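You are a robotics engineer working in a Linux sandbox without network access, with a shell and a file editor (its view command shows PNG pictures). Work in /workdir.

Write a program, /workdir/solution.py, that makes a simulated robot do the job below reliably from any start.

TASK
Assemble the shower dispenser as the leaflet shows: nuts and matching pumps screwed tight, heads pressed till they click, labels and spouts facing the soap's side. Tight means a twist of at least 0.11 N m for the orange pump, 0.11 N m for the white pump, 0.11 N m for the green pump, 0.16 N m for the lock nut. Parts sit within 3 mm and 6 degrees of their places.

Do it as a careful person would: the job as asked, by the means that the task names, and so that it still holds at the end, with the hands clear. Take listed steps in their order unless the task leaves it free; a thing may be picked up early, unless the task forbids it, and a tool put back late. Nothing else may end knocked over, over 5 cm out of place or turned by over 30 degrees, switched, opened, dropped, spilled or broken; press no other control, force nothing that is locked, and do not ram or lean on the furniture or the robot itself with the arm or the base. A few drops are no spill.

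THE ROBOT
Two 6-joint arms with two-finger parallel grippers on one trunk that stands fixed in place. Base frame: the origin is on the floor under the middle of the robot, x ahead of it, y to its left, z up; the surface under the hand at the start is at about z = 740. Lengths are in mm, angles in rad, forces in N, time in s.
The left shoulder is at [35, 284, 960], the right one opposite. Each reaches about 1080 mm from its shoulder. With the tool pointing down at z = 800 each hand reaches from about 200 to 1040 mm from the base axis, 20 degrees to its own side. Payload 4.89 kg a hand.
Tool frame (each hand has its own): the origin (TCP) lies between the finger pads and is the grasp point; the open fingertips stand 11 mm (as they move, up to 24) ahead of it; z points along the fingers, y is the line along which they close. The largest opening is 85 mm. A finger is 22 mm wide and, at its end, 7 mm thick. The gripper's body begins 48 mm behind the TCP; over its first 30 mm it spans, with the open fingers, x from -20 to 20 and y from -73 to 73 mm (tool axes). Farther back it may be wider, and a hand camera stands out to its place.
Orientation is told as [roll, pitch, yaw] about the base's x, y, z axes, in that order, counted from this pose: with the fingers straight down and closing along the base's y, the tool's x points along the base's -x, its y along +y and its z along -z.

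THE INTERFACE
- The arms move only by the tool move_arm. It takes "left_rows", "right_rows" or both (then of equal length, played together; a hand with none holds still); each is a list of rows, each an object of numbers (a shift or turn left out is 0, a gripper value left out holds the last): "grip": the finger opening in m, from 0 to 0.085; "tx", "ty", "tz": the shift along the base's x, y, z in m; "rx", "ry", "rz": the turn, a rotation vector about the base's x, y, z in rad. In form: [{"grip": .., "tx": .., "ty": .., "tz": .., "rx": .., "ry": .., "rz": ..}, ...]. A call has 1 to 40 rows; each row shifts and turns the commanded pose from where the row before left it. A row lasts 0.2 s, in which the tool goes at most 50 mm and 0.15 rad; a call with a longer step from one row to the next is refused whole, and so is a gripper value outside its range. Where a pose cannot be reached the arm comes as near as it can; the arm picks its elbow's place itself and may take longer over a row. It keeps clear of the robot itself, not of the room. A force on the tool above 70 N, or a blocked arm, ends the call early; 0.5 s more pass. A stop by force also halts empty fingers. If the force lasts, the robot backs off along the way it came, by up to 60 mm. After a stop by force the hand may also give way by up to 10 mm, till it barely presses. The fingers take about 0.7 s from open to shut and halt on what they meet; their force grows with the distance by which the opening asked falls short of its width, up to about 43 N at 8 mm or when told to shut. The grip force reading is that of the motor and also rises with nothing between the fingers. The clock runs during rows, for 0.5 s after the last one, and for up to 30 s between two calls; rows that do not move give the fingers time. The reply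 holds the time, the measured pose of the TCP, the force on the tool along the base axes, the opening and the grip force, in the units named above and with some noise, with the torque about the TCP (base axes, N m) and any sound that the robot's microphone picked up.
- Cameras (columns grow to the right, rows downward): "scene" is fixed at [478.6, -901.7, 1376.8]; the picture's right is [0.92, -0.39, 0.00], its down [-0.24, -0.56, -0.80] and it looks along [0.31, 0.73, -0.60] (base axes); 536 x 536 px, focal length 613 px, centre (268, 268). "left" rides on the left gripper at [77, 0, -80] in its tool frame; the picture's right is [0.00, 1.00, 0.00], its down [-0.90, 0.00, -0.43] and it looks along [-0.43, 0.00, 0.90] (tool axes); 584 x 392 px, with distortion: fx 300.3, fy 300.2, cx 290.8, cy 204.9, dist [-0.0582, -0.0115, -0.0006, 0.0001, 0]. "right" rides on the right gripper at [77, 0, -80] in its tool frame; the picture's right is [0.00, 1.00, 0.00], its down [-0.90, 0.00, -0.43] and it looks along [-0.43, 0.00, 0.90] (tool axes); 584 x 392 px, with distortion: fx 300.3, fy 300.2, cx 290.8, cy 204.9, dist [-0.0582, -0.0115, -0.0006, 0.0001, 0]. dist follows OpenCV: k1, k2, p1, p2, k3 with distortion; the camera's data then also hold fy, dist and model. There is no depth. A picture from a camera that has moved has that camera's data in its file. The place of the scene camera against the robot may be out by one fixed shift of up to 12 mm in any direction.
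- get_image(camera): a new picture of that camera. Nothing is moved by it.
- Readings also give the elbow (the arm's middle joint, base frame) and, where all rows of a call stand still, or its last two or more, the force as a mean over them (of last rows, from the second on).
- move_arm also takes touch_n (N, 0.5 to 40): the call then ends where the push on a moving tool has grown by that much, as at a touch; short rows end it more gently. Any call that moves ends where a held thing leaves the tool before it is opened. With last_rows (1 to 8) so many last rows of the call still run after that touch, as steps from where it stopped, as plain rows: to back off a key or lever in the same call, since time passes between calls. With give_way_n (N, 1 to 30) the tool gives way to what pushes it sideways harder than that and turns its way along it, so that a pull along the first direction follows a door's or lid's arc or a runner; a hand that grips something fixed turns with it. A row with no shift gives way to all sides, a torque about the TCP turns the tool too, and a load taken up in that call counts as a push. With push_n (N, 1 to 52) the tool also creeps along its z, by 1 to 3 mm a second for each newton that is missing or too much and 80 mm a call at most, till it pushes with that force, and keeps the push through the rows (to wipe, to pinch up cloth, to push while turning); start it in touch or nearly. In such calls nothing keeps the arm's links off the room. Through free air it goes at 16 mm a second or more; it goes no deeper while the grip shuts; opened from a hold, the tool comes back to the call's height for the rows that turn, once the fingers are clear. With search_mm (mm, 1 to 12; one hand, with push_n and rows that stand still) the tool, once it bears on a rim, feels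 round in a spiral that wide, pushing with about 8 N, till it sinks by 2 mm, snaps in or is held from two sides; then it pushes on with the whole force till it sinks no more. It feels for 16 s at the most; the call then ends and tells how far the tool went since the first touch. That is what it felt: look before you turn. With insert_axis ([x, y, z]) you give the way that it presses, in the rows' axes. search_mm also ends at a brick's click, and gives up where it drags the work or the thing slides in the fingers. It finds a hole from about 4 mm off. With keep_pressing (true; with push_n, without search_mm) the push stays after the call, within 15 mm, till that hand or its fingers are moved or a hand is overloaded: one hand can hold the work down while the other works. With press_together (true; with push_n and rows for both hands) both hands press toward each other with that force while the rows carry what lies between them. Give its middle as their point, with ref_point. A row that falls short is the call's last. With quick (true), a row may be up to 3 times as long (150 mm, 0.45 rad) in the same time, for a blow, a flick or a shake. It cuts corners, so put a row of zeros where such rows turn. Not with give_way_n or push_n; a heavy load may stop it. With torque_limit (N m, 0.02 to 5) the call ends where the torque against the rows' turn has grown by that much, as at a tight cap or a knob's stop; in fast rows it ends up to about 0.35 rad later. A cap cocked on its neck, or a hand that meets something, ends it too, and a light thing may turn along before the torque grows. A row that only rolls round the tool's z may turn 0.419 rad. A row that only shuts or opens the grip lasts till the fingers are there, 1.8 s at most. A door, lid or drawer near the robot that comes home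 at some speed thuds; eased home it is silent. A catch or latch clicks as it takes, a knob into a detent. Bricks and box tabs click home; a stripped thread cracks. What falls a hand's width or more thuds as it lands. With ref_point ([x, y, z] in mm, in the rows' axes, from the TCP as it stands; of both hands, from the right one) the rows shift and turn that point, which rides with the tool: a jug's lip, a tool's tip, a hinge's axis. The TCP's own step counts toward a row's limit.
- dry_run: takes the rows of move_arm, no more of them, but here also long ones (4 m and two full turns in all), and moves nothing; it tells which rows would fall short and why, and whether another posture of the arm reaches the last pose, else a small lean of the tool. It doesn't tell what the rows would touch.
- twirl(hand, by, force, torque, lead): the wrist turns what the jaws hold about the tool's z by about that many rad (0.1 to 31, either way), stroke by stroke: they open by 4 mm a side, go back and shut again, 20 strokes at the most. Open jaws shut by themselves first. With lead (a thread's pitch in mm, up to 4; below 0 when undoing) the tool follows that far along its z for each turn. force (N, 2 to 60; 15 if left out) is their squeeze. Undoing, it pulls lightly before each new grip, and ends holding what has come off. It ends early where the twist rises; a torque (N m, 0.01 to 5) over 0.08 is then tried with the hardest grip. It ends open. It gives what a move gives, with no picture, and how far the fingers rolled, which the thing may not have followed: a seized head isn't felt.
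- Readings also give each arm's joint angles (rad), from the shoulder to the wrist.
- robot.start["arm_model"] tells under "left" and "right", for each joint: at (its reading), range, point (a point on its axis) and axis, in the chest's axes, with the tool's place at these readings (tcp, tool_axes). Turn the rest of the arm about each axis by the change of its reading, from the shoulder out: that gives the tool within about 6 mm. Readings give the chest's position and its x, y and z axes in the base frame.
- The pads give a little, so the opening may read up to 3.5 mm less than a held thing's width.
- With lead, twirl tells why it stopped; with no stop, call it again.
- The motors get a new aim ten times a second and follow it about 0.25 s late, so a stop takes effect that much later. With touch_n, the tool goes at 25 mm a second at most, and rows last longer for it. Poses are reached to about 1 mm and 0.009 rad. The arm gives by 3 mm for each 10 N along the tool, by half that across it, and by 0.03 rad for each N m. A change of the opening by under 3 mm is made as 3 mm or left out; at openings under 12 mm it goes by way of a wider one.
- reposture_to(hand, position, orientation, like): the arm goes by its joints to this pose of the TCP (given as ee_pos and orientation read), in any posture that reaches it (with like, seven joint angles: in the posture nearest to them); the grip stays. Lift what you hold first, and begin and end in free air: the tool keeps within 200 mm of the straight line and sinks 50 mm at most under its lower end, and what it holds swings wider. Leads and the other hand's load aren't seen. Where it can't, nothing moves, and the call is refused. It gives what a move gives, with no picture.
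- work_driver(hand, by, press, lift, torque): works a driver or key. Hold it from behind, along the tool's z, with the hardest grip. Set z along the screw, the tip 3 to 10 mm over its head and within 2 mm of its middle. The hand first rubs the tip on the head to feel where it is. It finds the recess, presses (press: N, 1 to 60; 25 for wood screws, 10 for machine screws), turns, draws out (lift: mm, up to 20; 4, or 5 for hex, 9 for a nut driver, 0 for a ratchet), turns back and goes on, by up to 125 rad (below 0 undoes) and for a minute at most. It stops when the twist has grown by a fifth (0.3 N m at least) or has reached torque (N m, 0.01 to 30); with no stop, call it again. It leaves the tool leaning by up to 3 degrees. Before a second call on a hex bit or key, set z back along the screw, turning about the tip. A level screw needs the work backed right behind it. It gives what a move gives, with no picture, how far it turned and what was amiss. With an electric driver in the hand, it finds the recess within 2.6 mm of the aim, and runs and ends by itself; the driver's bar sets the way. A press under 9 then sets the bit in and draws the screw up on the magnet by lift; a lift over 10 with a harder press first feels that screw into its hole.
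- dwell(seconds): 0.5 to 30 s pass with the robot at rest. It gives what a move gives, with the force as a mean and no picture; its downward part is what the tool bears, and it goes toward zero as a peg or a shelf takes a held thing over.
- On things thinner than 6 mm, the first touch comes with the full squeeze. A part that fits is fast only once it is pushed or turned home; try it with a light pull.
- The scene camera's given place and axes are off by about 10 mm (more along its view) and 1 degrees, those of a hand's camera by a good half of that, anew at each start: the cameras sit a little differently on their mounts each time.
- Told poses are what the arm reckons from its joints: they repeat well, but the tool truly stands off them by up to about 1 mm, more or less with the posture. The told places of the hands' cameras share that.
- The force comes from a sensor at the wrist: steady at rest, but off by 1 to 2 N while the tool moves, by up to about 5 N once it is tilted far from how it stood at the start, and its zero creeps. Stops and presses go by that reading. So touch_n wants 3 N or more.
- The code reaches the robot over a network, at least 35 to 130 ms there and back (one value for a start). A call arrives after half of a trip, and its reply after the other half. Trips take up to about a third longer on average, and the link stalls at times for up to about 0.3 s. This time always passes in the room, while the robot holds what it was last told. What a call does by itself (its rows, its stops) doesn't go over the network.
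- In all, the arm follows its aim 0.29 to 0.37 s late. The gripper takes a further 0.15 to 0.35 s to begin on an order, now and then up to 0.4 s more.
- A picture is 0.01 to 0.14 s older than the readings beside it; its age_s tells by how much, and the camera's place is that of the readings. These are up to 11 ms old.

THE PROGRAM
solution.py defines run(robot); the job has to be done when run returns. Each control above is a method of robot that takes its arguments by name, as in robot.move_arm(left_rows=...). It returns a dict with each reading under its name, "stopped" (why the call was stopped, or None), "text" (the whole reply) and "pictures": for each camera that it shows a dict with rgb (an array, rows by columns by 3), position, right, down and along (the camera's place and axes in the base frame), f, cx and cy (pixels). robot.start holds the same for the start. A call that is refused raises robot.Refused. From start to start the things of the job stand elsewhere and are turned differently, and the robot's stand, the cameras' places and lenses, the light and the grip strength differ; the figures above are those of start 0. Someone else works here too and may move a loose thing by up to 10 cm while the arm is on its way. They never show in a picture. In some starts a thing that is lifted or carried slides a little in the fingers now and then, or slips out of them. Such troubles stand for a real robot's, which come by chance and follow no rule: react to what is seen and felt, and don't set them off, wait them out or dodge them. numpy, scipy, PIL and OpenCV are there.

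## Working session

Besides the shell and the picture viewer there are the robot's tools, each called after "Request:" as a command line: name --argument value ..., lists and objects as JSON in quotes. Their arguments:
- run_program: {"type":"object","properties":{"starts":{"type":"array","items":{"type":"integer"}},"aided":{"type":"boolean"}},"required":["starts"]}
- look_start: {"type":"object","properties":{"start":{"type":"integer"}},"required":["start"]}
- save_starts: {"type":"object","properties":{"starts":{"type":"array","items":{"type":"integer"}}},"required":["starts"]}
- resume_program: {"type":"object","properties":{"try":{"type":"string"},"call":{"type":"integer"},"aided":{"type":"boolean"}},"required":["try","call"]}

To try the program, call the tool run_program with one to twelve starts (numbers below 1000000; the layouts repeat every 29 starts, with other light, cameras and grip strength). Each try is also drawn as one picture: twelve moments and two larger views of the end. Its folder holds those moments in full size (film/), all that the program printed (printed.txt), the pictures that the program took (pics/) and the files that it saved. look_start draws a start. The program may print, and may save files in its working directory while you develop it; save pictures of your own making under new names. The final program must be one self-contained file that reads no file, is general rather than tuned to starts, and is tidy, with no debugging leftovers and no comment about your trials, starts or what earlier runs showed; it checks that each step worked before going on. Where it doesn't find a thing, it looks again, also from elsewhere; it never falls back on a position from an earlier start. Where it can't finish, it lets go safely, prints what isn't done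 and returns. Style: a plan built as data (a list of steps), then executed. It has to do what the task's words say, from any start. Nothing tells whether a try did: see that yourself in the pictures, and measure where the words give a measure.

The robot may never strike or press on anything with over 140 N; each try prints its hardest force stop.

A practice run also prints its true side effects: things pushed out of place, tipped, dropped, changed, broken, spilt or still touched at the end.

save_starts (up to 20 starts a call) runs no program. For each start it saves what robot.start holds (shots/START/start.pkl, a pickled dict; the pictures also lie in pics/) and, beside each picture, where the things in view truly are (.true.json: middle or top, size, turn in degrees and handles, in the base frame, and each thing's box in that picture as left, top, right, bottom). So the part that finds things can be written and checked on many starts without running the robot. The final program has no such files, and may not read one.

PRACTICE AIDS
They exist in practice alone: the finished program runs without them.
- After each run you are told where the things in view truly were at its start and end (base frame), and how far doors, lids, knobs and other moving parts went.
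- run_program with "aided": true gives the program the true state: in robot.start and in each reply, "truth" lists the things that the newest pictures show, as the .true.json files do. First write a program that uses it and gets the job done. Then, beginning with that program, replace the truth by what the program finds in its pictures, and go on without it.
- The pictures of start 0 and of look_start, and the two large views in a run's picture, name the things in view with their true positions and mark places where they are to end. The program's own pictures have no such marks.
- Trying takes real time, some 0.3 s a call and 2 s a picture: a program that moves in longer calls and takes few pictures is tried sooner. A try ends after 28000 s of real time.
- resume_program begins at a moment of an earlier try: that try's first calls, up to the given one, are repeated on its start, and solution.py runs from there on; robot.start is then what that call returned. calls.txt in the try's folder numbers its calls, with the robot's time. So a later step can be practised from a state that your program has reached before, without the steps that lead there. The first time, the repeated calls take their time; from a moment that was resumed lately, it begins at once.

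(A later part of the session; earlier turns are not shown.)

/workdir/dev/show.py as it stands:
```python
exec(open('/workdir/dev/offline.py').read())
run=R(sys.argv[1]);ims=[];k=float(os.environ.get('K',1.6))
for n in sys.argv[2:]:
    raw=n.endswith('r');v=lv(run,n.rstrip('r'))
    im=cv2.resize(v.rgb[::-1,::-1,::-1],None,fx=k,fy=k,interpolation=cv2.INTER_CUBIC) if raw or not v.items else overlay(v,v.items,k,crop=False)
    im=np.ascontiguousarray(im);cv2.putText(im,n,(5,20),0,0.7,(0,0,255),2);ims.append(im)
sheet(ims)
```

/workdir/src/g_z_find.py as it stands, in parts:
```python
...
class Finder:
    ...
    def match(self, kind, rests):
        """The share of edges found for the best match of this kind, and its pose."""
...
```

```bash
cd /workdir; grep -v "guess\|seen\|verify" runs/025_start123/log.txt | cut -c1-230 | sed -n '1,140p'
```

```text
[50 98s] found rack (array([ 902. , -113.1,  740. ]), -91)
[50 98s] found bar (array([753.4, 113.3, 751.5]), 90)
[50 98s] found orange bottle (array([1022.6, -240.8,  740. ]), 64)
[50 98s] label orange bottle [ nan  nan 0.03 1.51]
[50 98s] found green bottle (array([ 878.7, -367.1,  740. ]), 67)
[50 98s] label green bottle [0.83 0.03 0.29 0.09]
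[50 98s] found white bottle (array([ 833.6, -550.9,  740. ]), 38)
[50 98s] label white bottle [  nan -0.    0.    1.14]
[50 98s] found dish (array([888.2, 140.8, 740. ]), 22)
[50 98s] found soap (array([1001.8,  -78.9,  740. ]), 39)
[50 98s] found holder (array([ 784.8, -376.4,  740. ]), 88)
[50 98s] found head (array([888.2, 228.6, 740. ]), 8)
[50 98s] found head (array([741.8, -68.6, 740. ]), 67)
[50 98s] found head (array([983.5,  30.4, 740. ]), 4)
[50 98s] found orange pump (array([ 726.1, -442.5,  753.4]), -129)
[50 98s] found green pump (array([ 971.9, -522. ,  753.9]), -85)
[50 98s] found nut (array([ 709., -297.,  740.]), 0)
[50 98s] found nut (array([ 758.4, -133.4,  740. ]), 2)
[50 98s] found white pump (array([ 772.9, -200.1,  754.3]), 180)
[50 98s] ===== make_room
[50 98s] ===== lay lay the orange bottle at x = -72 mm of the rack
[50 98s] take orange bottle right tilts 0.52 0.52 width 47.4 to [904. -41. 746.]
[55 144s] measure orange bottle 2 [ 0.41 -0.2   0.  ] [0.   0.   0.03] 0.75
[57 148s] feel None [ 0.07 -0.25  0.34] [-1.1  0.8 -0.4]
[58 150s] gripped orange bottle 45.9 [-0.9  1.   0.8] [-0.12 -0.21 -0.78]
[62 157s] measure rack 1 [0.14 0.18 0.  ] [ 0.  0. -0.] 0.65
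[64 164s] feel stopped in row 23 (right hand): the force on the tool change [ 0.14  0.19 17.78] [ 0.1  1.5 -1.7]
[64 164s] lowered [ 0.29  0.15 14.78]
[65 167s] move_arm {'push_n': 8, 'search_mm': 3, 'insert_axis': [0, 0, -1]} -> [897.7, -41.3, 847.3] [0.002, -0.536, -0.03] 45.9 {'stopped': 'stopped in row 3 (right hand): it sank and bears again, or is held from two sides; the c
[65 167s] search [[-0.2, -0.6, -13.3]]  it sank and bears again, or is held fro [0.2 1.6 1.2]
[66 168s] feel stopped in row 1 (right hand): the force on the tool changed [0.   0.   2.98] [0.2 1.5 1.6]
[66 168s] lowered [-0.91 -0.35 -0.02]
[71 175s] measure rack 2 [-0.41  0.19  0.  ] [0.   0.   0.01] 0.79
[71 175s] inspect orange bottle 2 [ 0.54  0.01 -0.83] [ 0.    0.01 -0.  ] 0.9
[71 175s] label [1.1 nan nan nan]
[71 175s] ===== lay lay the white bottle at x = 0 mm of the rack
[71 175s] take white bottle right tilts 0.0 0.0 width 47.4 to [ 902. -113.  746.]
[75 184s] measure white bottle 2 [-0.01 -0.82  0.  ] [0.   0.   0.01] 0.94
[77 188s] feel None [ 0.07  0.22 -0.84] [-0.4  0.4  0.8]
[78 189s] gripped white bottle 45.9 [-0.2  0.2  0.9] [0.06 0.27 0.54]
[84 202s] measure rack 2 [ 0.15 -0.79  0.  ] [ 0.    0.   -0.01] 0.83
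[86 209s] feel stopped in row 26 (right hand): the force on the tool change [-0.13  0.29  2.9 ] [-0.4 -0.1 -1.7]
[86 209s] lowered [-0.02  0.32 -0.1 ]
[91 218s] measure rack 2 [0.27 0.6  0.  ] [0. 0. 0.] 0.75
[91 218s] inspect white bottle 2 [-0.06 -0.55 -0.82] [0.   0.01 0.  ] 0.86
[91 218s] label [1.21  nan  nan 0.3 ]
[91 218s] ===== lay lay the green bottle at x = 72 mm of the rack
[91 218s] take green bottle right tilts 0.0 0.0 width 47.4 to [ 901. -185.  746.]
[95 226s] measure green bottle 2 [ 0.42 -0.22  0.  ] [ 0.  0. -0.] 0.92
[97 230s] feel None [ 0.47 -0.01 -0.34] [0.6 0.2 0.2]
[98 231s] gripped green bottle 45.9 [0.6 0.1 0.6] [-0.08 -0.48  0.04]
[102 241s] measure rack 1 [-0.53 -0.89  0.  ] [ 0.    0.   -0.01] 0.85
[104 249s] feel stopped in row 27 (right hand): the force on the tool change [-0.04 -0.24  3.1 ] [-0.2  0.  -1.4]
[104 249s] lowered [-0.06 -0.26  0.1 ]
[109 258s] measure rack 2 [0.2  0.56 0.  ] [0.   0.   0.01] 0.77
[109 258s] inspect green bottle 2 [-0.2  -0.26 -1.06] [ 0.01  0.   -0.  ] 0.87
[109 258s] label [1.1   nan  nan 0.33]
[109 258s] ===== lay lay the bar at x = 0 mm of the rack
[109 258s] take bar right tilts 0.17 0.17 width 39.6 to [ 902. -113.  846.]
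[113 266s] measure bar 2 [-0.31 -0.08  0.  ] [0.   0.   0.01] 0.84
[115 269s] feel None [-0.12  0.84 -0.46] [0.  0.6 0.8]
[116 271s] gripped bar 39.9 [0.2 1.1 0.7] [-0.7   0.02  0.29]
[122 279s] measure rack 2 [1.24 0.45 0.  ] [0. 0. 0.] 0.71
[124 285s] feel None [ 0.32 -0.58  2.4 ] [-0.9  0.2  3.5]
[124 285s] lowered [ 0.45 -0.4  -0.6 ]
[129 293s] measure rack 2 [-0.85 -0.16  0.  ] [ 0.    0.   -0.01] 0.76
[129 293s] inspect bar 2 [-0.57  1.23 -1.42] [0.   0.01 0.  ] 0.89
[129 293s] ===== draw draw the white bottle at x = 0 mm of the rack
[129 293s] pull 63
[129 293s] take head left tilts 0.26 0.26 width 23.8 to [769.   9. 740.]
[134 316s] measure head 2 [ 0.37 -0.24  0.  ] [ 0.    0.   -0.01] 0.95
[136 320s] feel None [ 0.26 -0.21  0.11] [ 0.9 -0.3  0.2]
[137 321s] gripped head 23.7 [ 1.2 -0.3  1.2] [-0.34  0.07 -0.23]
[143 330s] feel stopped in row 8 (left hand): the force on the tool changed  [ 0.28 -0.25  3.2 ] [ 0.4 -0.6  1.2]
[145 333s] take nut left tilts 0.26 0.26 width 23.5 to [829.  69. 740.]
[149 341s] measure nut 2 [ 0.7  -0.06  0.  ] [ 0.    0.   -0.01] 1.0
[151 345s] feel None [-0.16 -0.49 -0.14] [ 0.6 -1.   0.3]
[152 346s] gripped nut 23.7 [ 0.6 -1.   0.4] [ 0.18 -0.49 -0.01]
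[154 348s] move_arm {} -> [753.4, -133.7, 791.3] [0.0, -0.262, 0.028] 13.5 {'stopped': 'stopped in row 4 (left hand): the held thing left the tool; the commanded pose is now the measured one'}
Mishap: stopped in row 4 (left hand): the held thing left the tool; the commanded pose is now the measured one
[206 449s] found nut (array([ 758. , -133.8,  740. ]), 0)
[206 449s] pull 63
[206 449s] take nut left tilts 0.26 0.26 width 23.5 to [829.  69. 740.]
[210 464s] measure nut 2 [ 0.72 -0.57  0.  ] [0.   0.   0.03] 1.0
[212 468s] feel None [-0.02 -0.52  0.26] [ 0.2 -0.9  0.3]
[213 469s] gripped nut 24.0 [-0.1 -0.9  0.6] [-0.09 -0.53 -0.14]
[219 479s] feel stopped in row 8 (left hand): the force on the tool changed  [ 0.27 -0.56  2.9 ] [ 0.5 -1.   1.1]
[226 500s] measure rack 2 [0.44 0.02 0.  ] [0. 0. 0.] 0.85
[228 504s] feel None [-0.36  0.05  0.38] [-0.4  0.6  0.5]
[229 505s] gripped white bottle 45.9 [-0.5  1.   2.6] [ 0.06  0.26 -1.08]
[233 514s] measure rack 1 [ 3.29 -0.17  0.  ] [ 0.    0.   -0.01] 0.87
[233 514s] take soap right tilts 0.52 0.52 width 39.2 to [949. -71. 740.]
[238 527s] measure soap 2 [ 0.21 -0.36  0.  ] [0. 0. 0.] 0.95
[240 531s] feel None [-0.04  0.63  0.47] [-1.4  1.2  0.4]
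[241 533s] gripped soap 39.9 [-1.5  1.   0.7] [ 0.53 -0.58 -0.35]
[247 543s] feel stopped in row 8 (right hand): the force on the tool changed [-0.51 -0.21  3.2 ] [-1.9  0.7 -0.3]
[249 546s] ===== screw screw the nut at x = -126 mm of the rack
[249 546s] take nut left tilts 0.0 0.0 width 23.5 to [848.  13. 851.]
[254 566s] measure nut 2 [-0.02 -0.8   0.  ] [0.   0.   0.01] 1.0
[256 570s] feel None [ 0.   -0.6   0.14] [-0.3 -1.7  0.8]
[257 571s] gripped nut 13.5 [-0.1 -1.4  1.2] [-0.57  0.2  -0.04]
Mishap: the fingers missed the nut
[309 672s] found nut (array([820.3, 146.3, 740. ]), 0)
[309 672s] take nut left tilts 0.0 0.0 width 23.5 to [849.  13. 851.]
[313 685s] measure nut 2 [0.69 0.14 0.  ] [0.   0.   0.01] 0.98
[315 689s] feel None [0.18 0.33 0.24] [ 0.1 -0.8  0.7]
[316 690s] gripped nut 23.7 [ 0.2 -0.5  1.2] [-0.18  0.33 -0.14]
[322 699s] measure rack 2 [ 0.5  -0.66  0.  ] [ 0.    0.   -0.01] 0.8
[322 699s] mate [-0.81  0.52  0.  ] 0.72
[324 703s] feel stopped in row 11 (left hand): the force on the tool changed [ 0.4  -0.27  9.3 ] [ 0.  -0.4  1.7]
[324 703s] lowered [ 0.36 -0.35  6.3 ]
[325 768s] twirl {'hand': 'left', 'by': 31.0, 'force': 15, 'torque': 0.22, 'lead': 1.0} -> [848.0, 12.6, 881.5] [0.009, -0.007, -3.011] 33.9 {'fingers rolled': 18.151, 'strokes': 7}
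[325 768s] twirled 3.84
[326 832s] twirl {'hand': 'left', 'by': 26.13172408923578, 'force': 15, 'torque': 0.22, 'lead': 1.0} -> [849.0, 11.7, 879.0] [0.002, -0.007, -3.009] 33.9 {'fingers rolled': 15.708, 'strokes': 6}
[326 832s] twirled 1.34
[327 868s] twirl {'hand': 'left', 'by': 10.423760821286818, 'force': 15, 'torque': 0.22, 'lead': 1.0} -> [848.2, 12.6, 878.6] [0.0, 0.019, -0.112] 33.9 {'fingers rolled': 4.189, 'strokes': 4, 'stopped': 'the twist at the wrist ros
[327 868s] twirled 0.94
[332 874s] measure rack 2 [-0.48  0.95  0.  ] [0.   0.   0.01] 0.86
[332 874s] inspect nut 2 [ 0.05 -0.13  2.  ] [0. 0. 0.] 0.89
[332 874s] ===== screw screw the nut at x = 126 mm of the rack
[332 874s] take nut right tilts 0.0 0.0 width 23.5 to [ 842. -239.  851.]
[337 893s] measure nut 2 [ 0.41 -0.02  0.  ] [0.   0.   0.02] 0.96
[339 896s] feel None [ 0.09 -0.4   0.04] [ 0.3 -0.4  0.5]
[340 898s] gripped nut 22.5 [ 0.4 -0.1  0.8] [-0.31 -0.32 -0.14]
[346 908s] measure rack 2 [0.18 0.04 0.  ] [ 0.  0. -0.] 0.81
[346 908s] mate [ 0.28 -0.24  0.  ] 0.77
[348 912s] feel stopped in row 8 (right hand): the force on the tool changed [-0.01  0.09 18.62] [ 0.1 -0.1  1.3]
[348 912s] lowered [-0.1   0.13 15.62]
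[349 917s] move_arm {'push_n': 8, 'search_mm': 3, 'insert_axis': [0, 0, -1]} -> [839.7, -239.2, 885.8] [-0.005, -0.026, 0.152] 21.9 {'stopped': 'stopped in row 3 (right hand): it sank and bears again, or is held from two sides; th
[349 917s] search [[-2.6, -0.1, -9.2]]  it sank and bears again, or is held fro [-0.7  0.3  1. ]
[350 918s] feel stopped in row 3 (right hand): the force on the tool changed [0.   0.   9.62] [-0.8  0.4  0.8]
[350 918s] lowered [-2.9  -0.07  6.62]
[351 983s] twirl {'hand': 'right', 'by': 31.0, 'force': 15, 'torque': 0.22, 'lead': 1.0} -> [839.6, -239.0, 882.8] [0.026, 0.016, -2.637] 34.5 {'fingers rolled': 18.5, 'strokes': 7}
[351 983s] twirled 5.14
[352 1046s] twirl {'hand': 'right', 'by': 31.0, 'force': 15, 'torque': 0.22, 'lead': 1.0} -> [840.0, -238.9, 879.4] [0.025, 0.002, -2.644] 34.5 {'fingers rolled': 15.708, 'strokes': 6}
[352 1046s] twirled 1.74
[353 1080s] twirl {'hand': 'right', 'by': 12.937034944158508, 'force': 15, 'torque': 0.22, 'lead': 1.0} -> [840.5, -238.9, 879.2] [-0.014, -0.017, -0.138] 34.5 {'fingers rolled': 3.508, 'strokes': 4, 'stopped': 'the twist at the w
[353 1080s] twirled 1.54
[358 1086s] measure rack 2 [-1.22 -0.39  0.  ] [ 0.    0.   -0.01] 0.76
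[358 1086s] inspect nut 2 [-0.27  0.31  0.1 ] [ 0. -0.  0.] 0.76
```

View /workdir/runs/025_start123/film.png

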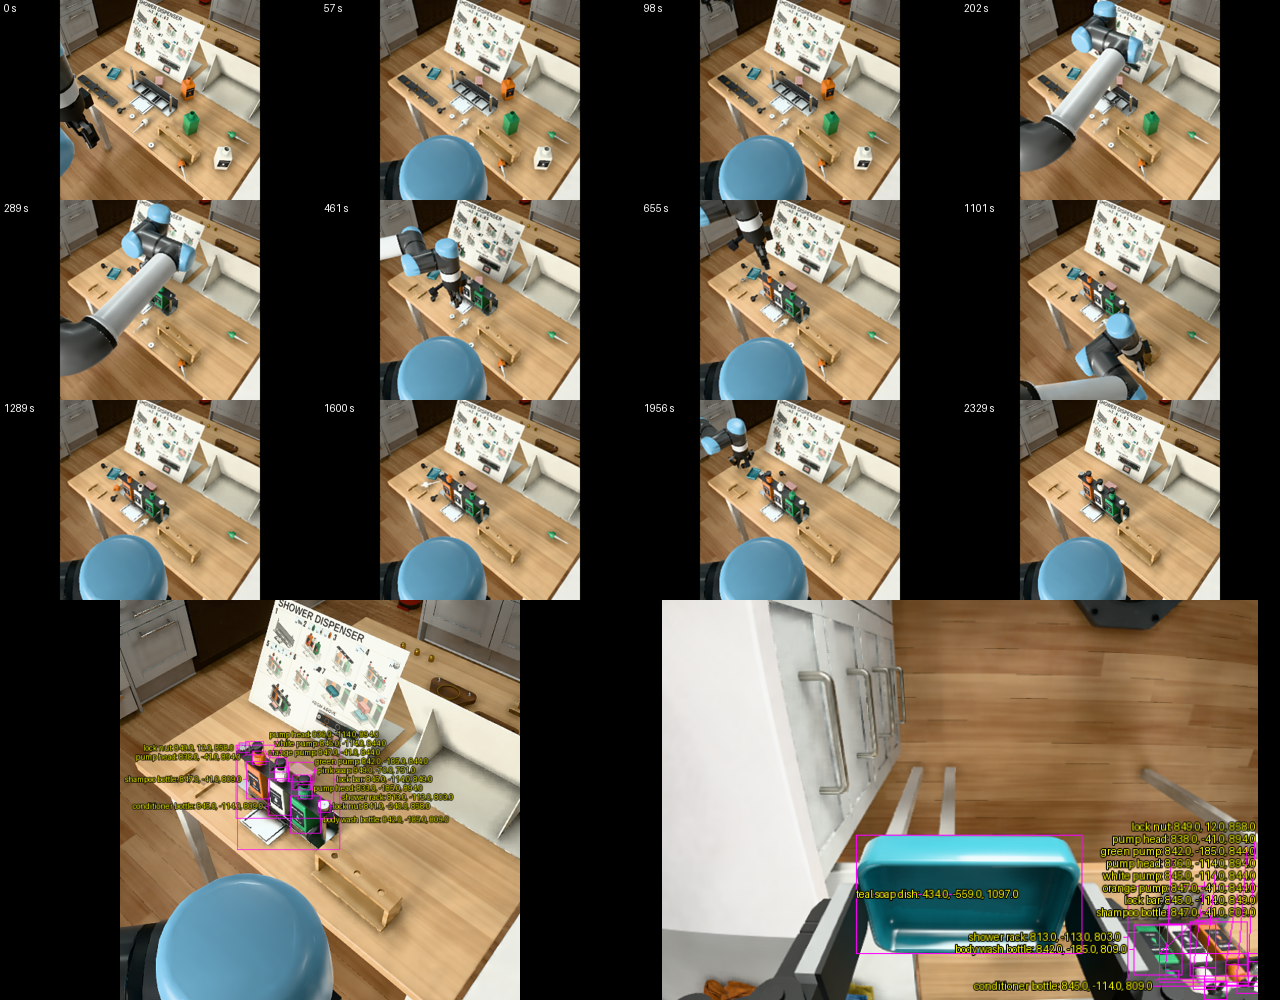

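```bash
cd /workdir && cat > dev/lg.sh <<'EOF'
#!/bin/bash
# usage: lg.sh run from to  (call numbers)
f=$(ls -d /workdir/runs/$1* | head -1)/log.txt
awk -v a=$2 -v b=$3 '{ if (match($0,/^\[[0-9]+/)) n=substr($0,2,RLENGTH-1)+0; if (n>=a && n<=b) print }' $f | grep -v "${4:-guess\|verify}" | sed -e "s/stopped in row \([0-9]*\) ([a-z]* hand): the force on the tool change.\?.\?/touch\1/" -e "s/array//; s/  */ /g" | cut -c1-${W:-170}
EOF
chmod +x dev/lg.sh; dev/lg.sh 025_start123 358 450; echo ....; dev/lg.sh 025_start123 725 810
```

```text
[358 1086s] measure rack 2 [-1.22 -0.39 0. ] [ 0. 0. -0.01] 0.76
[358 1086s] inspect nut 2 [-0.27 0.31 0.1 ] [ 0. -0. 0.] 0.76
[358 1086s] ===== screw screw the orange pump at x = -72 mm of the rack
[358 1086s] take orange pump right tilts 0.28 0.28 width 17.8 to [809. 109. 754.]
[362 1095s] measure orange pump 2 [ 0.33 -0.68 -0.07] [ 0.01 -0.01 0.01] 0.92
[364 1099s] feel None [-0.21 -0.38 -0.09] [-0.1 -0.4 0.3]
[365 1101s] gripped orange pump 18.0 [ 0.1 -0.3 0.4] [-0.02 -0.57 0.09]
[366 1101s] seen orange pump [ 0.14 0.13 -0.21] [-0. 0. 0.] 0.83
[369 1111s] seen orange pump [ 0.09 -0.02 -0.95] [-0. 0. 0.] 0.86
[371 1115s] feel touch8[ 0.46 -0.47 1.72] [-0.1 0.1 0.7]
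[373 1118s] take orange pump left tilts 0.79 0.79 width 28.4 to [846. -42. 866.]
[378 1138s] measure orange pump 2 [ 4.86 2.54 -0.05] [0.01 0.01 0.01] 0.14
Mishap: the orange pump is not where it was
[430 1237s] found orange pump (([829.9, 120.4, 755.6]), -59)
[430 1237s] take orange pump left tilts 0.14 0.14 width 17.8 to [829. 69. 754.]
[434 1250s] measure orange pump 2 [-0.45 0.06 -1.04] [0. 0. 0.01] 0.91
[436 1254s] feel None [ 0.18 -0.04 0.07] [ 0. -0.4 1.4]
[437 1256s] gripped orange pump 18.0 [ 0.5 -0.1 1.7] [ 0.11 0.13 -0.19]
[438 1256s] seen orange pump [ 0.25 0.03 -0.49] [0. 0.01 0. ] 0.89
[441 1261s] seen orange pump [-0.52 0.04 0.87] [ 0. -0. 0.] 0.85
[443 1265s] feel touch8 [-0.21 0.39 3.14] [ 0.5 -0.1 0.6]
[445 1268s] take orange pump left tilts 0.79 0.79 width 28.4 to [846. -42. 866.]
[449 1278s] measure orange pump 2 [-0.32 -3.08 -0.6 ] [0. 0.01 0.02] 0.21
Mishap: the orange pump is not where it was
....
[725 2140s] measure dish 2 [0.7 0.16 0. ] [ 0. 0. -0.01] 0.66
[727 2145s] feel None [ 0.03 0.29 -0.47] [ 0.5 -0.1 0.6]
[728 2146s] gripped dish 74.7 [ 1. -0.2 1.5] [0.35 0.14 0.29]
[729 2146s] seen dish [-1.98 -0.17 2.54] [-0. -0.01 0. ] 0.77
[732 2155s] seen dish [1.15 0.15 1.92] [-0. 0.04 0. ] 0.8
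[734 2160s] seen dish [ 1.52 0.1 -2.49] [ 0. 0.02 -0. ] 0.86
[734 2160s] measure rack 2 [ 1.9 -0.45 0. ] [ 0. 0. -0.] 0.85
[736 2164s] feel touch9 [ 0.58 -0.56 11.68] [ 1.1 -0.6 1.4]
[736 2164s] lowered [ 0.62 -0.54 8.68]
[737 2181s] search [[-1.4, 0.2, -4.5]] [ 2.3 -1.5 7.8]
[738 2182s] feel touch2 [-1. 0.1 6.48] [ 1.6 -2.6 0.1]
[738 2182s] lowered [-2.28 0.16 3.48]
[743 2188s] measure rack 2 [-1.33 -0.65 0. ] [0. 0. 0.] 0.79
[743 2188s] inspect dish 2 [-0.29 1.72 5.02] [ 0. -0.01 -0.02] 0.74
Mishap: the dish does not sit right
[795 2289s] take dish right tilts 0.28 0.28 width 74.2 to [ 779. -112. 746.]
[800 2310s] measure rack 2 [0.17 0.35 0. ] [ 0. 0. -0.] 0.69
[802 2314s] feel None [0.29 0.69 0.41] [ 0. -0.9 -0.1]
[803 2315s] gripped dish 74.7 [-1.5 -3.8 1.7] [-0.49 0.3 -0.7 ]
[804 2315s] seen dish [ 1.6 -0.11 -0.01] [-0. 0.02 0. ] 0.75
[807 2322s] seen dish [-1.74 0.34 3.39] [-0. -0.16 -0. ] 0.75
Mishap: there is no clear path
Mishap: there is no clear path
Mishap: there is no clear path
Giving up (too many mishaps). Not done: lay the dish at x = 0 mm of the rack; lay the soap at x = 0 mm of the rack
Mishap: there is no clear path
```

```bash
cd /workdir && dev/lg.sh 025_start133 235 400; echo ....; dev/lg.sh 025_start133 500 600; echo ....;  dev/lg.sh 025_start118 395 540
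```

```text
[235 980s] seen white pump [ 0.14 0.1 -0.13] [ 0. -0.01 -0. ] 0.86
[238 987s] seen white pump [ 0.41 -0.07 0.04] [ 0. 0.04 -0. ] 0.77
[240 991s] seen white pump [ 0.31 -0.09 -0.53] [ 0. 0.05 -0. ] 0.82
[240 991s] measure rack 2 [ 0.34 -1.75 0. ] [ 0. 0. -0.] 0.84
[240 991s] mate [-0.24 -0.48 0. ] 0.92
[242 999s] feel touch28 0.25 0.3 18.01] [0.1 1.4 2.6]
[242 999s] lowered [ 0.32 0.43 15.01]
[248 1010s] measure rack 2 [ 0.35 -0.3 0. ] [ 0. 0. -0.] 0.74
[250 1014s] feel None [ 0.26 -0.21 0.06] [-0.3 0. 0.9]
[251 1016s] gripped white pump 29.1 [0. 0.2 0.9] [-0.23 -0.18 0.14]
[252 1017s] feel touch3[ 0.36 -0.21 8.56] [ 0. -0.1 1.4]
[253 1082s] twirl {'hand': 'right', 'by': 27.41545760672517, 'force': 15, 'torque': 0.16, 'lead': 3.6} -> [731.4, 47.1, 895.2] [0.001, -0.003, -2.182] 44.0 {'fingers roll
[253 1082s] twirled 11.86
[254 1143s] twirl {'hand': 'right', 'by': 22.703068626340595, 'force': 15, 'torque': 0.16, 'lead': 3.6} -> [731.0, 47.2, 888.8] [0.005, 0.012, -1.169] 43.6 {'fingers roll
[254 1143s] twirled 5.46
[259 1156s] measure rack 2 [-0.1 0.04 0. ] [0. 0. 0.] 0.88
[259 1156s] inspect white pump 2 [-0.06 -0.26 -1.27] [-0. -0. -0.] 0.79
[259 1156s] ===== screw screw the green pump at x = 72 mm of the rack
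[259 1156s] take green pump right tilts 0.28 1.31 width 28.4 to [731. 119. 866.]
[263 1170s] measure green pump 2 [ 0.56 0.18 -0.45] [-0.01 -0.01 0.01] 0.03
Mishap: the green pump is not where it was
[314 1266s] found green pump (([ 947.9, -397. , 754.7]), 129)
[314 1266s] take green pump right tilts 0.14 0.14 width 17.8 to [629. -51. 754.]
[319 1288s] measure green pump 2 [0.28 0.41 0.22] [-0.02 -0.02 -0. ] 0.87
[321 1292s] feel None [-0.37 0.03 -0.63] [-0.2 0.2 1.2]
[322 1293s] gripped green pump 18.0 [-0.6 0.5 1.6] [0.36 0.4 0.48]
[323 1293s] seen green pump [-0.52 -0.07 1.31] [ 0. 0. -0.] 0.87
[326 1304s] seen green pump [-0.19 -0.08 0.03] [0. 0.01 0. ] 0.85
[328 1308s] feel touch8[-0.25 0.09 3.84] [-0.3 0.6 2.1]
[330 1311s] take green pump left tilts 0.79 0.79 width 28.4 to [731. 121. 866.]
[335 1331s] measure green pump 2 [ 4.13 -0.44 1.05] [-0. 0. -0.05] 0.35
Mishap: the green pump is not where it was
[387 1435s] found green pump (([649.8, -61.2, 752.9]), 62)
[387 1435s] take green pump left tilts 0.54 1.05 width 28.4 to [731. 121. 866.]
[391 1450s] measure green pump 2 [-0.67 0.54 0.79] [-0.02 0.01 -0.01] 0.9
[393 1454s] feel None [-0.53 0.33 0.29] [-0.4 -1.6 0.9]
[394 1456s] gripped green pump 28.8 [-0.4 -1.5 1.2] [ 0.31 -0.62 -0.5 ]
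[395 1456s] seen green pump [-0.07 0.13 0.42] [ 0. -0. -0.] 0.89
[398 1464s] seen green pump [-0.51 0.02 -0.18] [ 0. 0. -0.] 0.9
[400 1468s] seen green pump [ 0.27 -0.13 -0.14] [ 0. -0.03 -0. ] 0.85
[400 1468s] measure rack 2 [-0.36 0.16 0. ] [0. 0. 0.] 0.87
[400 1468s] mate [ 1.23 -0.49 0. ] 0.69
....
[501 1755s] feel touch8 [ 0.16 0.33 11.29] [ 0.8 -0.1 0.8]
[501 1755s] lowered [0.31 0.43 8.29]
[502 1760s] move_arm {'push_n': 8, 'search_mm': 3, 'insert_axis': [0, 0, -1]} -> [799.5, 47.8, 770.7] [-0.001, -0.277, 3.136] 74.8 {'stopped': 'stopped in row 3 (left han
[502 1760s] search [[0.8, -1.9, -6.9]] it sank and bears again, or is held from [0.2 0.4 1.2]
[503 1761s] feel touch2 [ 0.1 -0.1 4.19] [1. 0.1 1.3]
[503 1761s] lowered [ 1.41 -1.67 1.19]
[508 1767s] measure rack 2 [ 2. -0.5 0. ] [0. 0. 0.] 0.68
[508 1767s] inspect dish 2 [-0.62 0.9 -0.31] [ 0. -0.01 -0. ] 0.95
[508 1767s] ===== lay lay the soap at x = 0 mm of the rack
Mishap: there is no room for the hand
[560 1868s] take soap left tilts 0.28 0.28 width 60.8 to [797. 49. 750.]
[564 1880s] measure soap 2 [ 0.27 -0.59 0. ] [ 0. 0. -0.01] 0.65
[566 1884s] feel None [ 0.04 0.99 -0.05] [-1. 0.3 0.4]
[567 1886s] gripped soap 62.0 [-1.9 0.1 2.1] [-0.1 0.08 -1.27]
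[568 1886s] seen soap [ 1.03 0.02 -0.4 ] [-0. 0.06 0. ] 0.97
[572 1897s] seen soap [ 0.2 -0.16 0.06] [-0. -0.01 0. ] 0.77
[574 1902s] seen soap [ 0.94 -0.11 -0.95] [ 0. -0.01 0. ] 0.96
[574 1902s] measure rack 2 [-0.83 0.34 0. ] [ 0. 0. -0.] 0.78
[576 1907s] feel touch11[ 0.15 -0.01 4.74] [0.6 0.5 0.9]
[576 1907s] lowered [0.21 0.07 1.74]
[581 1913s] measure rack 2 [ 1.22 -0.47 0. ] [ 0. 0. -0.01] 0.66
[581 1913s] inspect soap 2 [1.24 0.46 0.98] [-0. -0. 0.01] 1.0
....
[396 1472s] measure rack 2 [-0.69 0.06 0. ] [ 0. 0. -0.01] 0.84
[396 1472s] inspect head 2 [-0.46 0.8 -0.71] [ 0. 0. -0.02] 0.89
[396 1472s] ===== lay lay the dish at x = 0 mm of the rack
[396 1472s] take dish left tilts 0.28 0.28 width 74.2 to [728. -63. 746.]
[401 1489s] measure dish 2 [-0.09 -0.72 0. ] [0. 0. 0.] 0.8
[403 1493s] feel None [-0.53 -0.1 -0.87] [ 0.1 0.5 -1.1]
[404 1495s] gripped dish 75.2 [ 0.5 0.5 -0.9] [ 0.19 -0.53 0.44]
[405 1495s] seen dish [-1.61 0.17 1.81] [-0. 0. 0.] 0.75
[408 1503s] seen dish [ 1.18 -0.08 0.13] [ 0. 0.02 -0. ] 0.72
[410 1508s] seen dish [ 1.91 -0.01 -0.99] [-0. 0.03 0. ] 0.9
[410 1508s] measure rack 2 [ 2.15 -0.2 0. ] [0. 0. 0.01] 0.83
[412 1512s] feel touch9 [ 0.4 -0.34 11.63] [0.8 0.3 1.7]
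[412 1512s] lowered [ 0.4 -0.45 8.63]
[413 1521s] search [[2.7, 7.5, 0.2]] [-1.8 1.1 8. ]
[414 1521s] feel touch1 [ 0. 0.2 11.53] [ 1.1 0.9 -0.1]
[414 1521s] lowered [3.3 7.15 8.53]
[415 1539s] search [[2.7, 0.7, -0.2]] [2. 2.8 6.2]
[416 1540s] feel touch3 [ 0.3 -0.4 11.03] [0.5 1.7 0.8]
[416 1540s] lowered [5.8 7.65 8.03]
[417 1548s] search [[-7.6, 3.7, -0.1]] [-1.2 0.1 8.3]
[418 1548s] feel touch1 [ 0.1 0.4 11.03] [0.3 1.1 0.4]
[418 1548s] lowered [-1.9 11.45 8.03]
[419 1566s] search [[-2.0, 2.7, -0.4]] [ 3.5 -0.9 8.3]
Mishap: the dish does not go in
[423 1578s] seen dish [-1.56 0.08 0.89] [-0. -0. 0.] 0.76
[425 1582s] feel touch8 [ 0.47 -0.17 4. ] [ 1. -0.2 0.6]
[477 1682s] take dish left tilts 0.28 0.28 width 74.2 to [728. -63. 746.]
[481 1690s] measure dish 2 [-0.21 -0.94 0. ] [0. 0. 0.01] 0.69
[483 1694s] feel None [ 0.33 -0.31 0.33] [ 0.4 1. -0.8]
[484 1696s] gripped dish 75.2 [0.5 1. 0.1] [-0.19 0.3 0.23]
[485 1696s] seen dish [-1.33 -0.02 1.6 ] [-0. 0. 0.] 0.68
[488 1703s] seen dish [ 1.1 -0.1 -1.61] [ 0. 0.01 -0. ] 0.7
[490 1708s] seen dish [ 0.13 0.07 -0.61] [-0. -0.02 0. ] 0.9
[490 1708s] measure rack 2 [ 1.88 -0.83 0. ] [0. 0. 0.01] 0.85
[492 1712s] feel touch9 [ 0.38 -0.25 11.86] [1.8 1.8 0.6]
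[492 1712s] lowered [ 0.5 -0.22 8.86]
[493 1717s] move_arm {'push_n': 8, 'search_mm': 3, 'insert_axis': [0, 0, -1]} -> [716.3, -63.9, 770.7] [0.0, -0.274, -0.002] 75.2 {'stopped': 'stopped in row 3 (left hand
[493 1717s] search [[-4.4, 0.6, -6.2]] it sank and bears again, or is held from [0.8 1.6 0.8]
[494 1718s] feel touch2 [-0.1 0.1 5.06] [0.8 1.8 0.5]
[494 1718s] lowered [-4.1 0.38 2.06]
[499 1725s] measure rack 2 [-1.29 -0.04 0. ] [0. 0. 0.] 0.89
[499 1725s] inspect dish 2 [-0.75 -2.12 0.44] [-0. 0. -0.] 0.86
[499 1725s] ===== lay lay the soap at x = 0 mm of the rack
[499 1725s] take soap left tilts 0.14 0.14 width 60.8 to [683. 33. 740.]
[503 1738s] measure soap 2 [ 0.27 -0.9 0. ] [0. 0. 0.] 0.98
[505 1742s] feel None [ 0.23 -0.54 0.52] [0.9 0.1 0.2]
[506 1744s] gripped soap 61.9 [1. 0.8 0.7] [ 0.71 0.16 -0.62]
[507 1744s] seen soap [-0.52 -0.05 0.6 ] [ 0. -0.01 0. ] 0.88
[510 1753s] seen soap [ 0.09 0.08 -0.44] [-0. 0. 0.] 0.93
[512 1757s] feel touch8 [ 0.41 -0.21 2.8 ] [0.2 1.2 0. ]
[514 1760s] take soap left tilts 0.28 0.28 width 60.8 to [728. -64. 750.]
[519 1776s] measure soap 2 [0.44 0.01 0. ] [0. 0. 0.] 0.71
[521 1780s] feel None [-0.11 0.2 -0.45] [ 0.4 0.4 -0.3]
[522 1782s] gripped soap 61.9 [-0.3 0.4 0.5] [0.45 0.1 0.13]
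[523 1782s] seen soap [ 0.63 -0.04 -1.9 ] [-0. 0.08 0. ] 0.96
[526 1789s] seen soap [ 1.36 -0.08 3.02] [ 0. -0.01 -0. ] 1.0
[528 1794s] seen soap [-0.1 0.06 -0.55] [ 0. -0. -0.] 0.98
[528 1794s] measure rack 2 [ 0.26 -0.02 0. ] [ 0. 0. -0.] 0.83
[530 1799s] feel touch11[ 0.48 -0.42 4.15] [ 1.1 1.8 -0.1]
[530 1799s] lowered [ 0.48 -0.48 1.15]
[535 1806s] measure rack 2 [-0.22 0.08 0. ] [0. 0. 0.] 0.87
[535 1806s] inspect soap 2 [ 0.07 -0.21 1.43] [ 0. -0. -0.] 1.0
```

```bash
cd /workdir && export OMP_NUM_THREADS=1 OPENBLAS_NUM_THREADS=1; dev/lg.sh 025_start130 355 420; K=1.6 python dev/show.py 025_start118 401 405 408 410 490 497 499 2>&1 | tail -3; sed -n 1,40p dev/common.py; grep -n "def overlay" -A22 dev/*.py | head -60
```

```text
[355 1368s] gripped head 23.7 [-0.6 -0.5 -0.3] [-0.39 0.11 -0.96]
[356 1368s] seen head [0.23 0.08 0.52] [-0. 0.01 0.01] 0.82
[359 1376s] seen head [-0.25 -0.15 0.15] [ 0. -0.01 -0.01] 0.89
[361 1379s] seen head [-0.45 0.01 0.08] [0. 0. 0.] 0.88
[361 1379s] measure rack 2 [ 0.15 -0.15 0. ] [ 0. 0. -0.] 0.85
[361 1379s] mate [-0.01 -0.57 0. ] 0.77
[363 1384s] feel touch9[ 0.21 -0.04 9.5 ] [-0.8 -0.5 -0.2]
[363 1384s] lowered [0.22 0.03 6.5 ]
[364 1385s] push 15 [ 794.1 -237.7 920.9] [-2.7 -1.4 14.8] None
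[365 1387s] push 25 [ 793.9 -237.4 918.8] [-2.6 -0.5 23.7] None
[366 1388s] move_arm {'push_n': 35} -> [794.4, -237.7, 912.0] [0.009, -0.014, -0.489] 23.7 {'heard': 'snap'}
[366 1388s] push 35 [ 794.4 -237.7 912. ] [-3.5 -0.6 28.7] snap
[371 1396s] measure rack 2 [-0.5 -0.03 0. ] [ 0. 0. -0.] 0.72
[371 1396s] inspect head 2 [ 0.01 -0.29 0.34] [-0. 0. -0.02] 0.85
[371 1396s] ===== lay lay the dish at x = 0 mm of the rack
[371 1396s] take dish left tilts 0.28 0.28 width 74.2 to [ 727. -165. 746.]
[376 1413s] measure dish 2 [0.21 0.39 0. ] [0. 0. 0.] 0.76
[378 1417s] feel None [-0.22 0.08 0.13] [-0.7 -0.5 1.4]
[379 1419s] gripped dish 74.9 [-1.2 -0.8 2.5] [ 0.08 -0.17 -0.57]
[380 1419s] seen dish [-1.05 -0.04 1.89] [-0. 0. 0.] 0.65
[383 1428s] seen dish [ 1.28 0.02 -1.5 ] [-0. 0.01 -0. ] 0.85
[385 1433s] seen dish [-0.02 0.23 -0.05] [-0. -0.01 0. ] 0.85
[385 1433s] measure rack 2 [-0.23 -0.28 0. ] [0. 0. 0.] 0.71
[387 1437s] feel touch9 [ 0.26 -0. 11.01] [-0.8 -1.2 1.9]
[387 1437s] lowered [0.12 0.12 8.01]
[388 1442s] move_arm {'push_n': 8, 'search_mm': 3, 'insert_axis': [0, 0, -1]} -> [714.3, -166.0, 771.0] [-0.003, -0.272, 0.0] 74.9 {'stopped': 'stopped in row 3 (left han
[388 1442s] search [[-2.5, -0.6, -6.7]] it sank and bears again, or is held from [ 0.2 -0.8 1.7]
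[389 1443s] feel touch2 [0. 0. 4.01] [ 0.4 -1.2 1.5]
[389 1443s] lowered [-2.48 -0.68 1.01]
[394 1450s] measure rack 2 [-1.4 -0.17 0. ] [ 0. 0. -0.] 0.76
[394 1450s] inspect dish 2 [ 0.59 0.16 -0.55] [0. 0.01 0. ] 0.76
[394 1450s] ===== lay lay the soap at x = 0 mm of the rack
[394 1450s] take soap left tilts 0.28 0.28 width 60.8 to [ 725. -165. 750.]
[398 1461s] measure soap 2 [0.85 0.23 0. ] [0. 0. 0.] 0.89
[400 1465s] feel None [-0.04 -0.67 0.05] [-0.1 -0.7 1.1]
[401 1466s] gripped soap 62.1 [-0.5 -1. 1.5] [-0.35 -0.28 0.05]
[402 1466s] seen soap [ 1.21 -0.08 -1.28] [ 0. 0.07 -0. ] 0.98
[405 1474s] seen soap [ 0.34 0.12 -0.17] [ 0. -0.01 -0. ] 0.98
[407 1478s] seen soap [ 0.4 0.03 -0.37] [ 0. -0.01 -0. ] 0.95
[407 1478s] measure rack 2 [1.35 0.18 0. ] [0. 0. 0.] 0.68
[409 1483s] feel touch11[ 0.47 -0.05 5.8 ] [-0.5 -0.7 2. ]
[409 1483s] lowered [0.55 0.01 2.8 ]
[414 1489s] measure rack 2 [-0.5 0.15 0. ] [0. 0. 0.] 0.79
[414 1489s] inspect soap 2 [-0.82 -0.81 0.69] [-0. -0. 0.] 1.0
import pickle,glob,sys,time,os
def src(*names):
    return ''.join(open(f).read() for n in names for f in sorted(glob.glob(f'/workdir/src/{n}_*.py')))
def toolpose(r,h):
    P=np.eye(4);P[:3,:3]=Rotation.from_euler('xyz',r[h+'_orientation']).as_matrix()@DOWN[:3,:3];P[:3,3]=r[h+'_ee_pos'];return P
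def mountof(x): return shift(*x[:3])@turn(*np.array(x[3:6])/1000)
def overlay(view,items,k=3,pad=25,crop=True):
    im=cv2.resize(view.rgb[:,:,::-1],None,fx=k,fy=k,interpolation=cv2.INTER_CUBIC);allp=[]
    for shape,pose in items:
        p,d=trace(view,shape,pose,2.5);s=in_sight(view,p,items);uv=view.project(p[s]);allp.append(uv)
        for u in (uv+0.5)*k-0.5: cv2.circle(im,tuple((u*8).round().astype(int)),6,(255,0,255),-1,cv2.LINE_AA,3)
    uv=np.vstack(allp)
    if crop and len(uv):
        a=np.maximum(uv.min(0)-pad/2,0).astype(int)*k;b=(uv.max(0)+pad/2).astype(int)*k
        im=im[a[1]:b[1],a[0]:b[0]]
    return im[::-1,::-1]
def sheet(ims,W=1900,out='/workdir/pics/m.png'):
    rows=[];cur=[];w=0
    for im in ims:
        if w+im.shape[1]>W and cur: rows.append(cur);cur=[];w=0
        cur.append(im[:,:W]);w+=im.shape[1]
    rows.append(cur);R=[]
    for r in rows:
        H=max(i.shape[0] for i in r);a=np.hstack([cv2.copyMakeBorder(np.ascontiguousarray(i),0,H-i.shape[0],0,0,0) for i in r]);R.append(cv2.copyMakeBorder(a,0,0,0,W-a.shape[1],0))
    cv2.imwrite(out,np.vstack(R))
dev/common.py:7:def overlay(view,items,k=3,pad=25,crop=True):
dev/common.py-8-    im=cv2.resize(view.rgb[:,:,::-1],None,fx=k,fy=k,interpolation=cv2.INTER_CUBIC);allp=[]
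dev/common.py-9-    for shape,pose in items:
dev/common.py-10-        p,d=trace(view,shape,pose,2.5);s=in_sight(view,p,items);uv=view.project(p[s]);allp.append(uv)
dev/common.py-11-        for u in (uv+0.5)*k-0.5: cv2.circle(im,tuple((u*8).round().astype(int)),6,(255,0,255),-1,cv2.LINE_AA,3)
dev/common.py-12-    uv=np.vstack(allp)
dev/common.py-13-    if crop and len(uv):
dev/common.py-14-        a=np.maximum(uv.min(0)-pad/2,0).astype(int)*k;b=(uv.max(0)+pad/2).astype(int)*k
dev/common.py-15-        im=im[a[1]:b[1],a[0]:b[0]]
dev/common.py-16-    return im[::-1,::-1]
dev/common.py-17-def sheet(ims,W=1900,out='/workdir/pics/m.png'):
dev/common.py-18-    rows=[];cur=[];w=0
dev/common.py-19-    for im in ims:
dev/common.py-20-        if w+im.shape[1]>W and cur: rows.append(cur);cur=[];w=0
dev/common.py-21-        cur.append(im[:,:W]);w+=im.shape[1]
dev/common.py-22-    rows.append(cur);R=[]
dev/common.py-23-    for r in rows:
dev/common.py-24-        H=max(i.shape[0] for i in r);a=np.hstack([cv2.copyMakeBorder(np.ascontiguousarray(i),0,H-i.shape[0],0,0,0) for i in r]);R.append(cv2.copyMakeBorder(a,0,0,0,W-a.shape[1],0))
dev/common.py-25-    cv2.imwrite(out,np.vstack(R))
```

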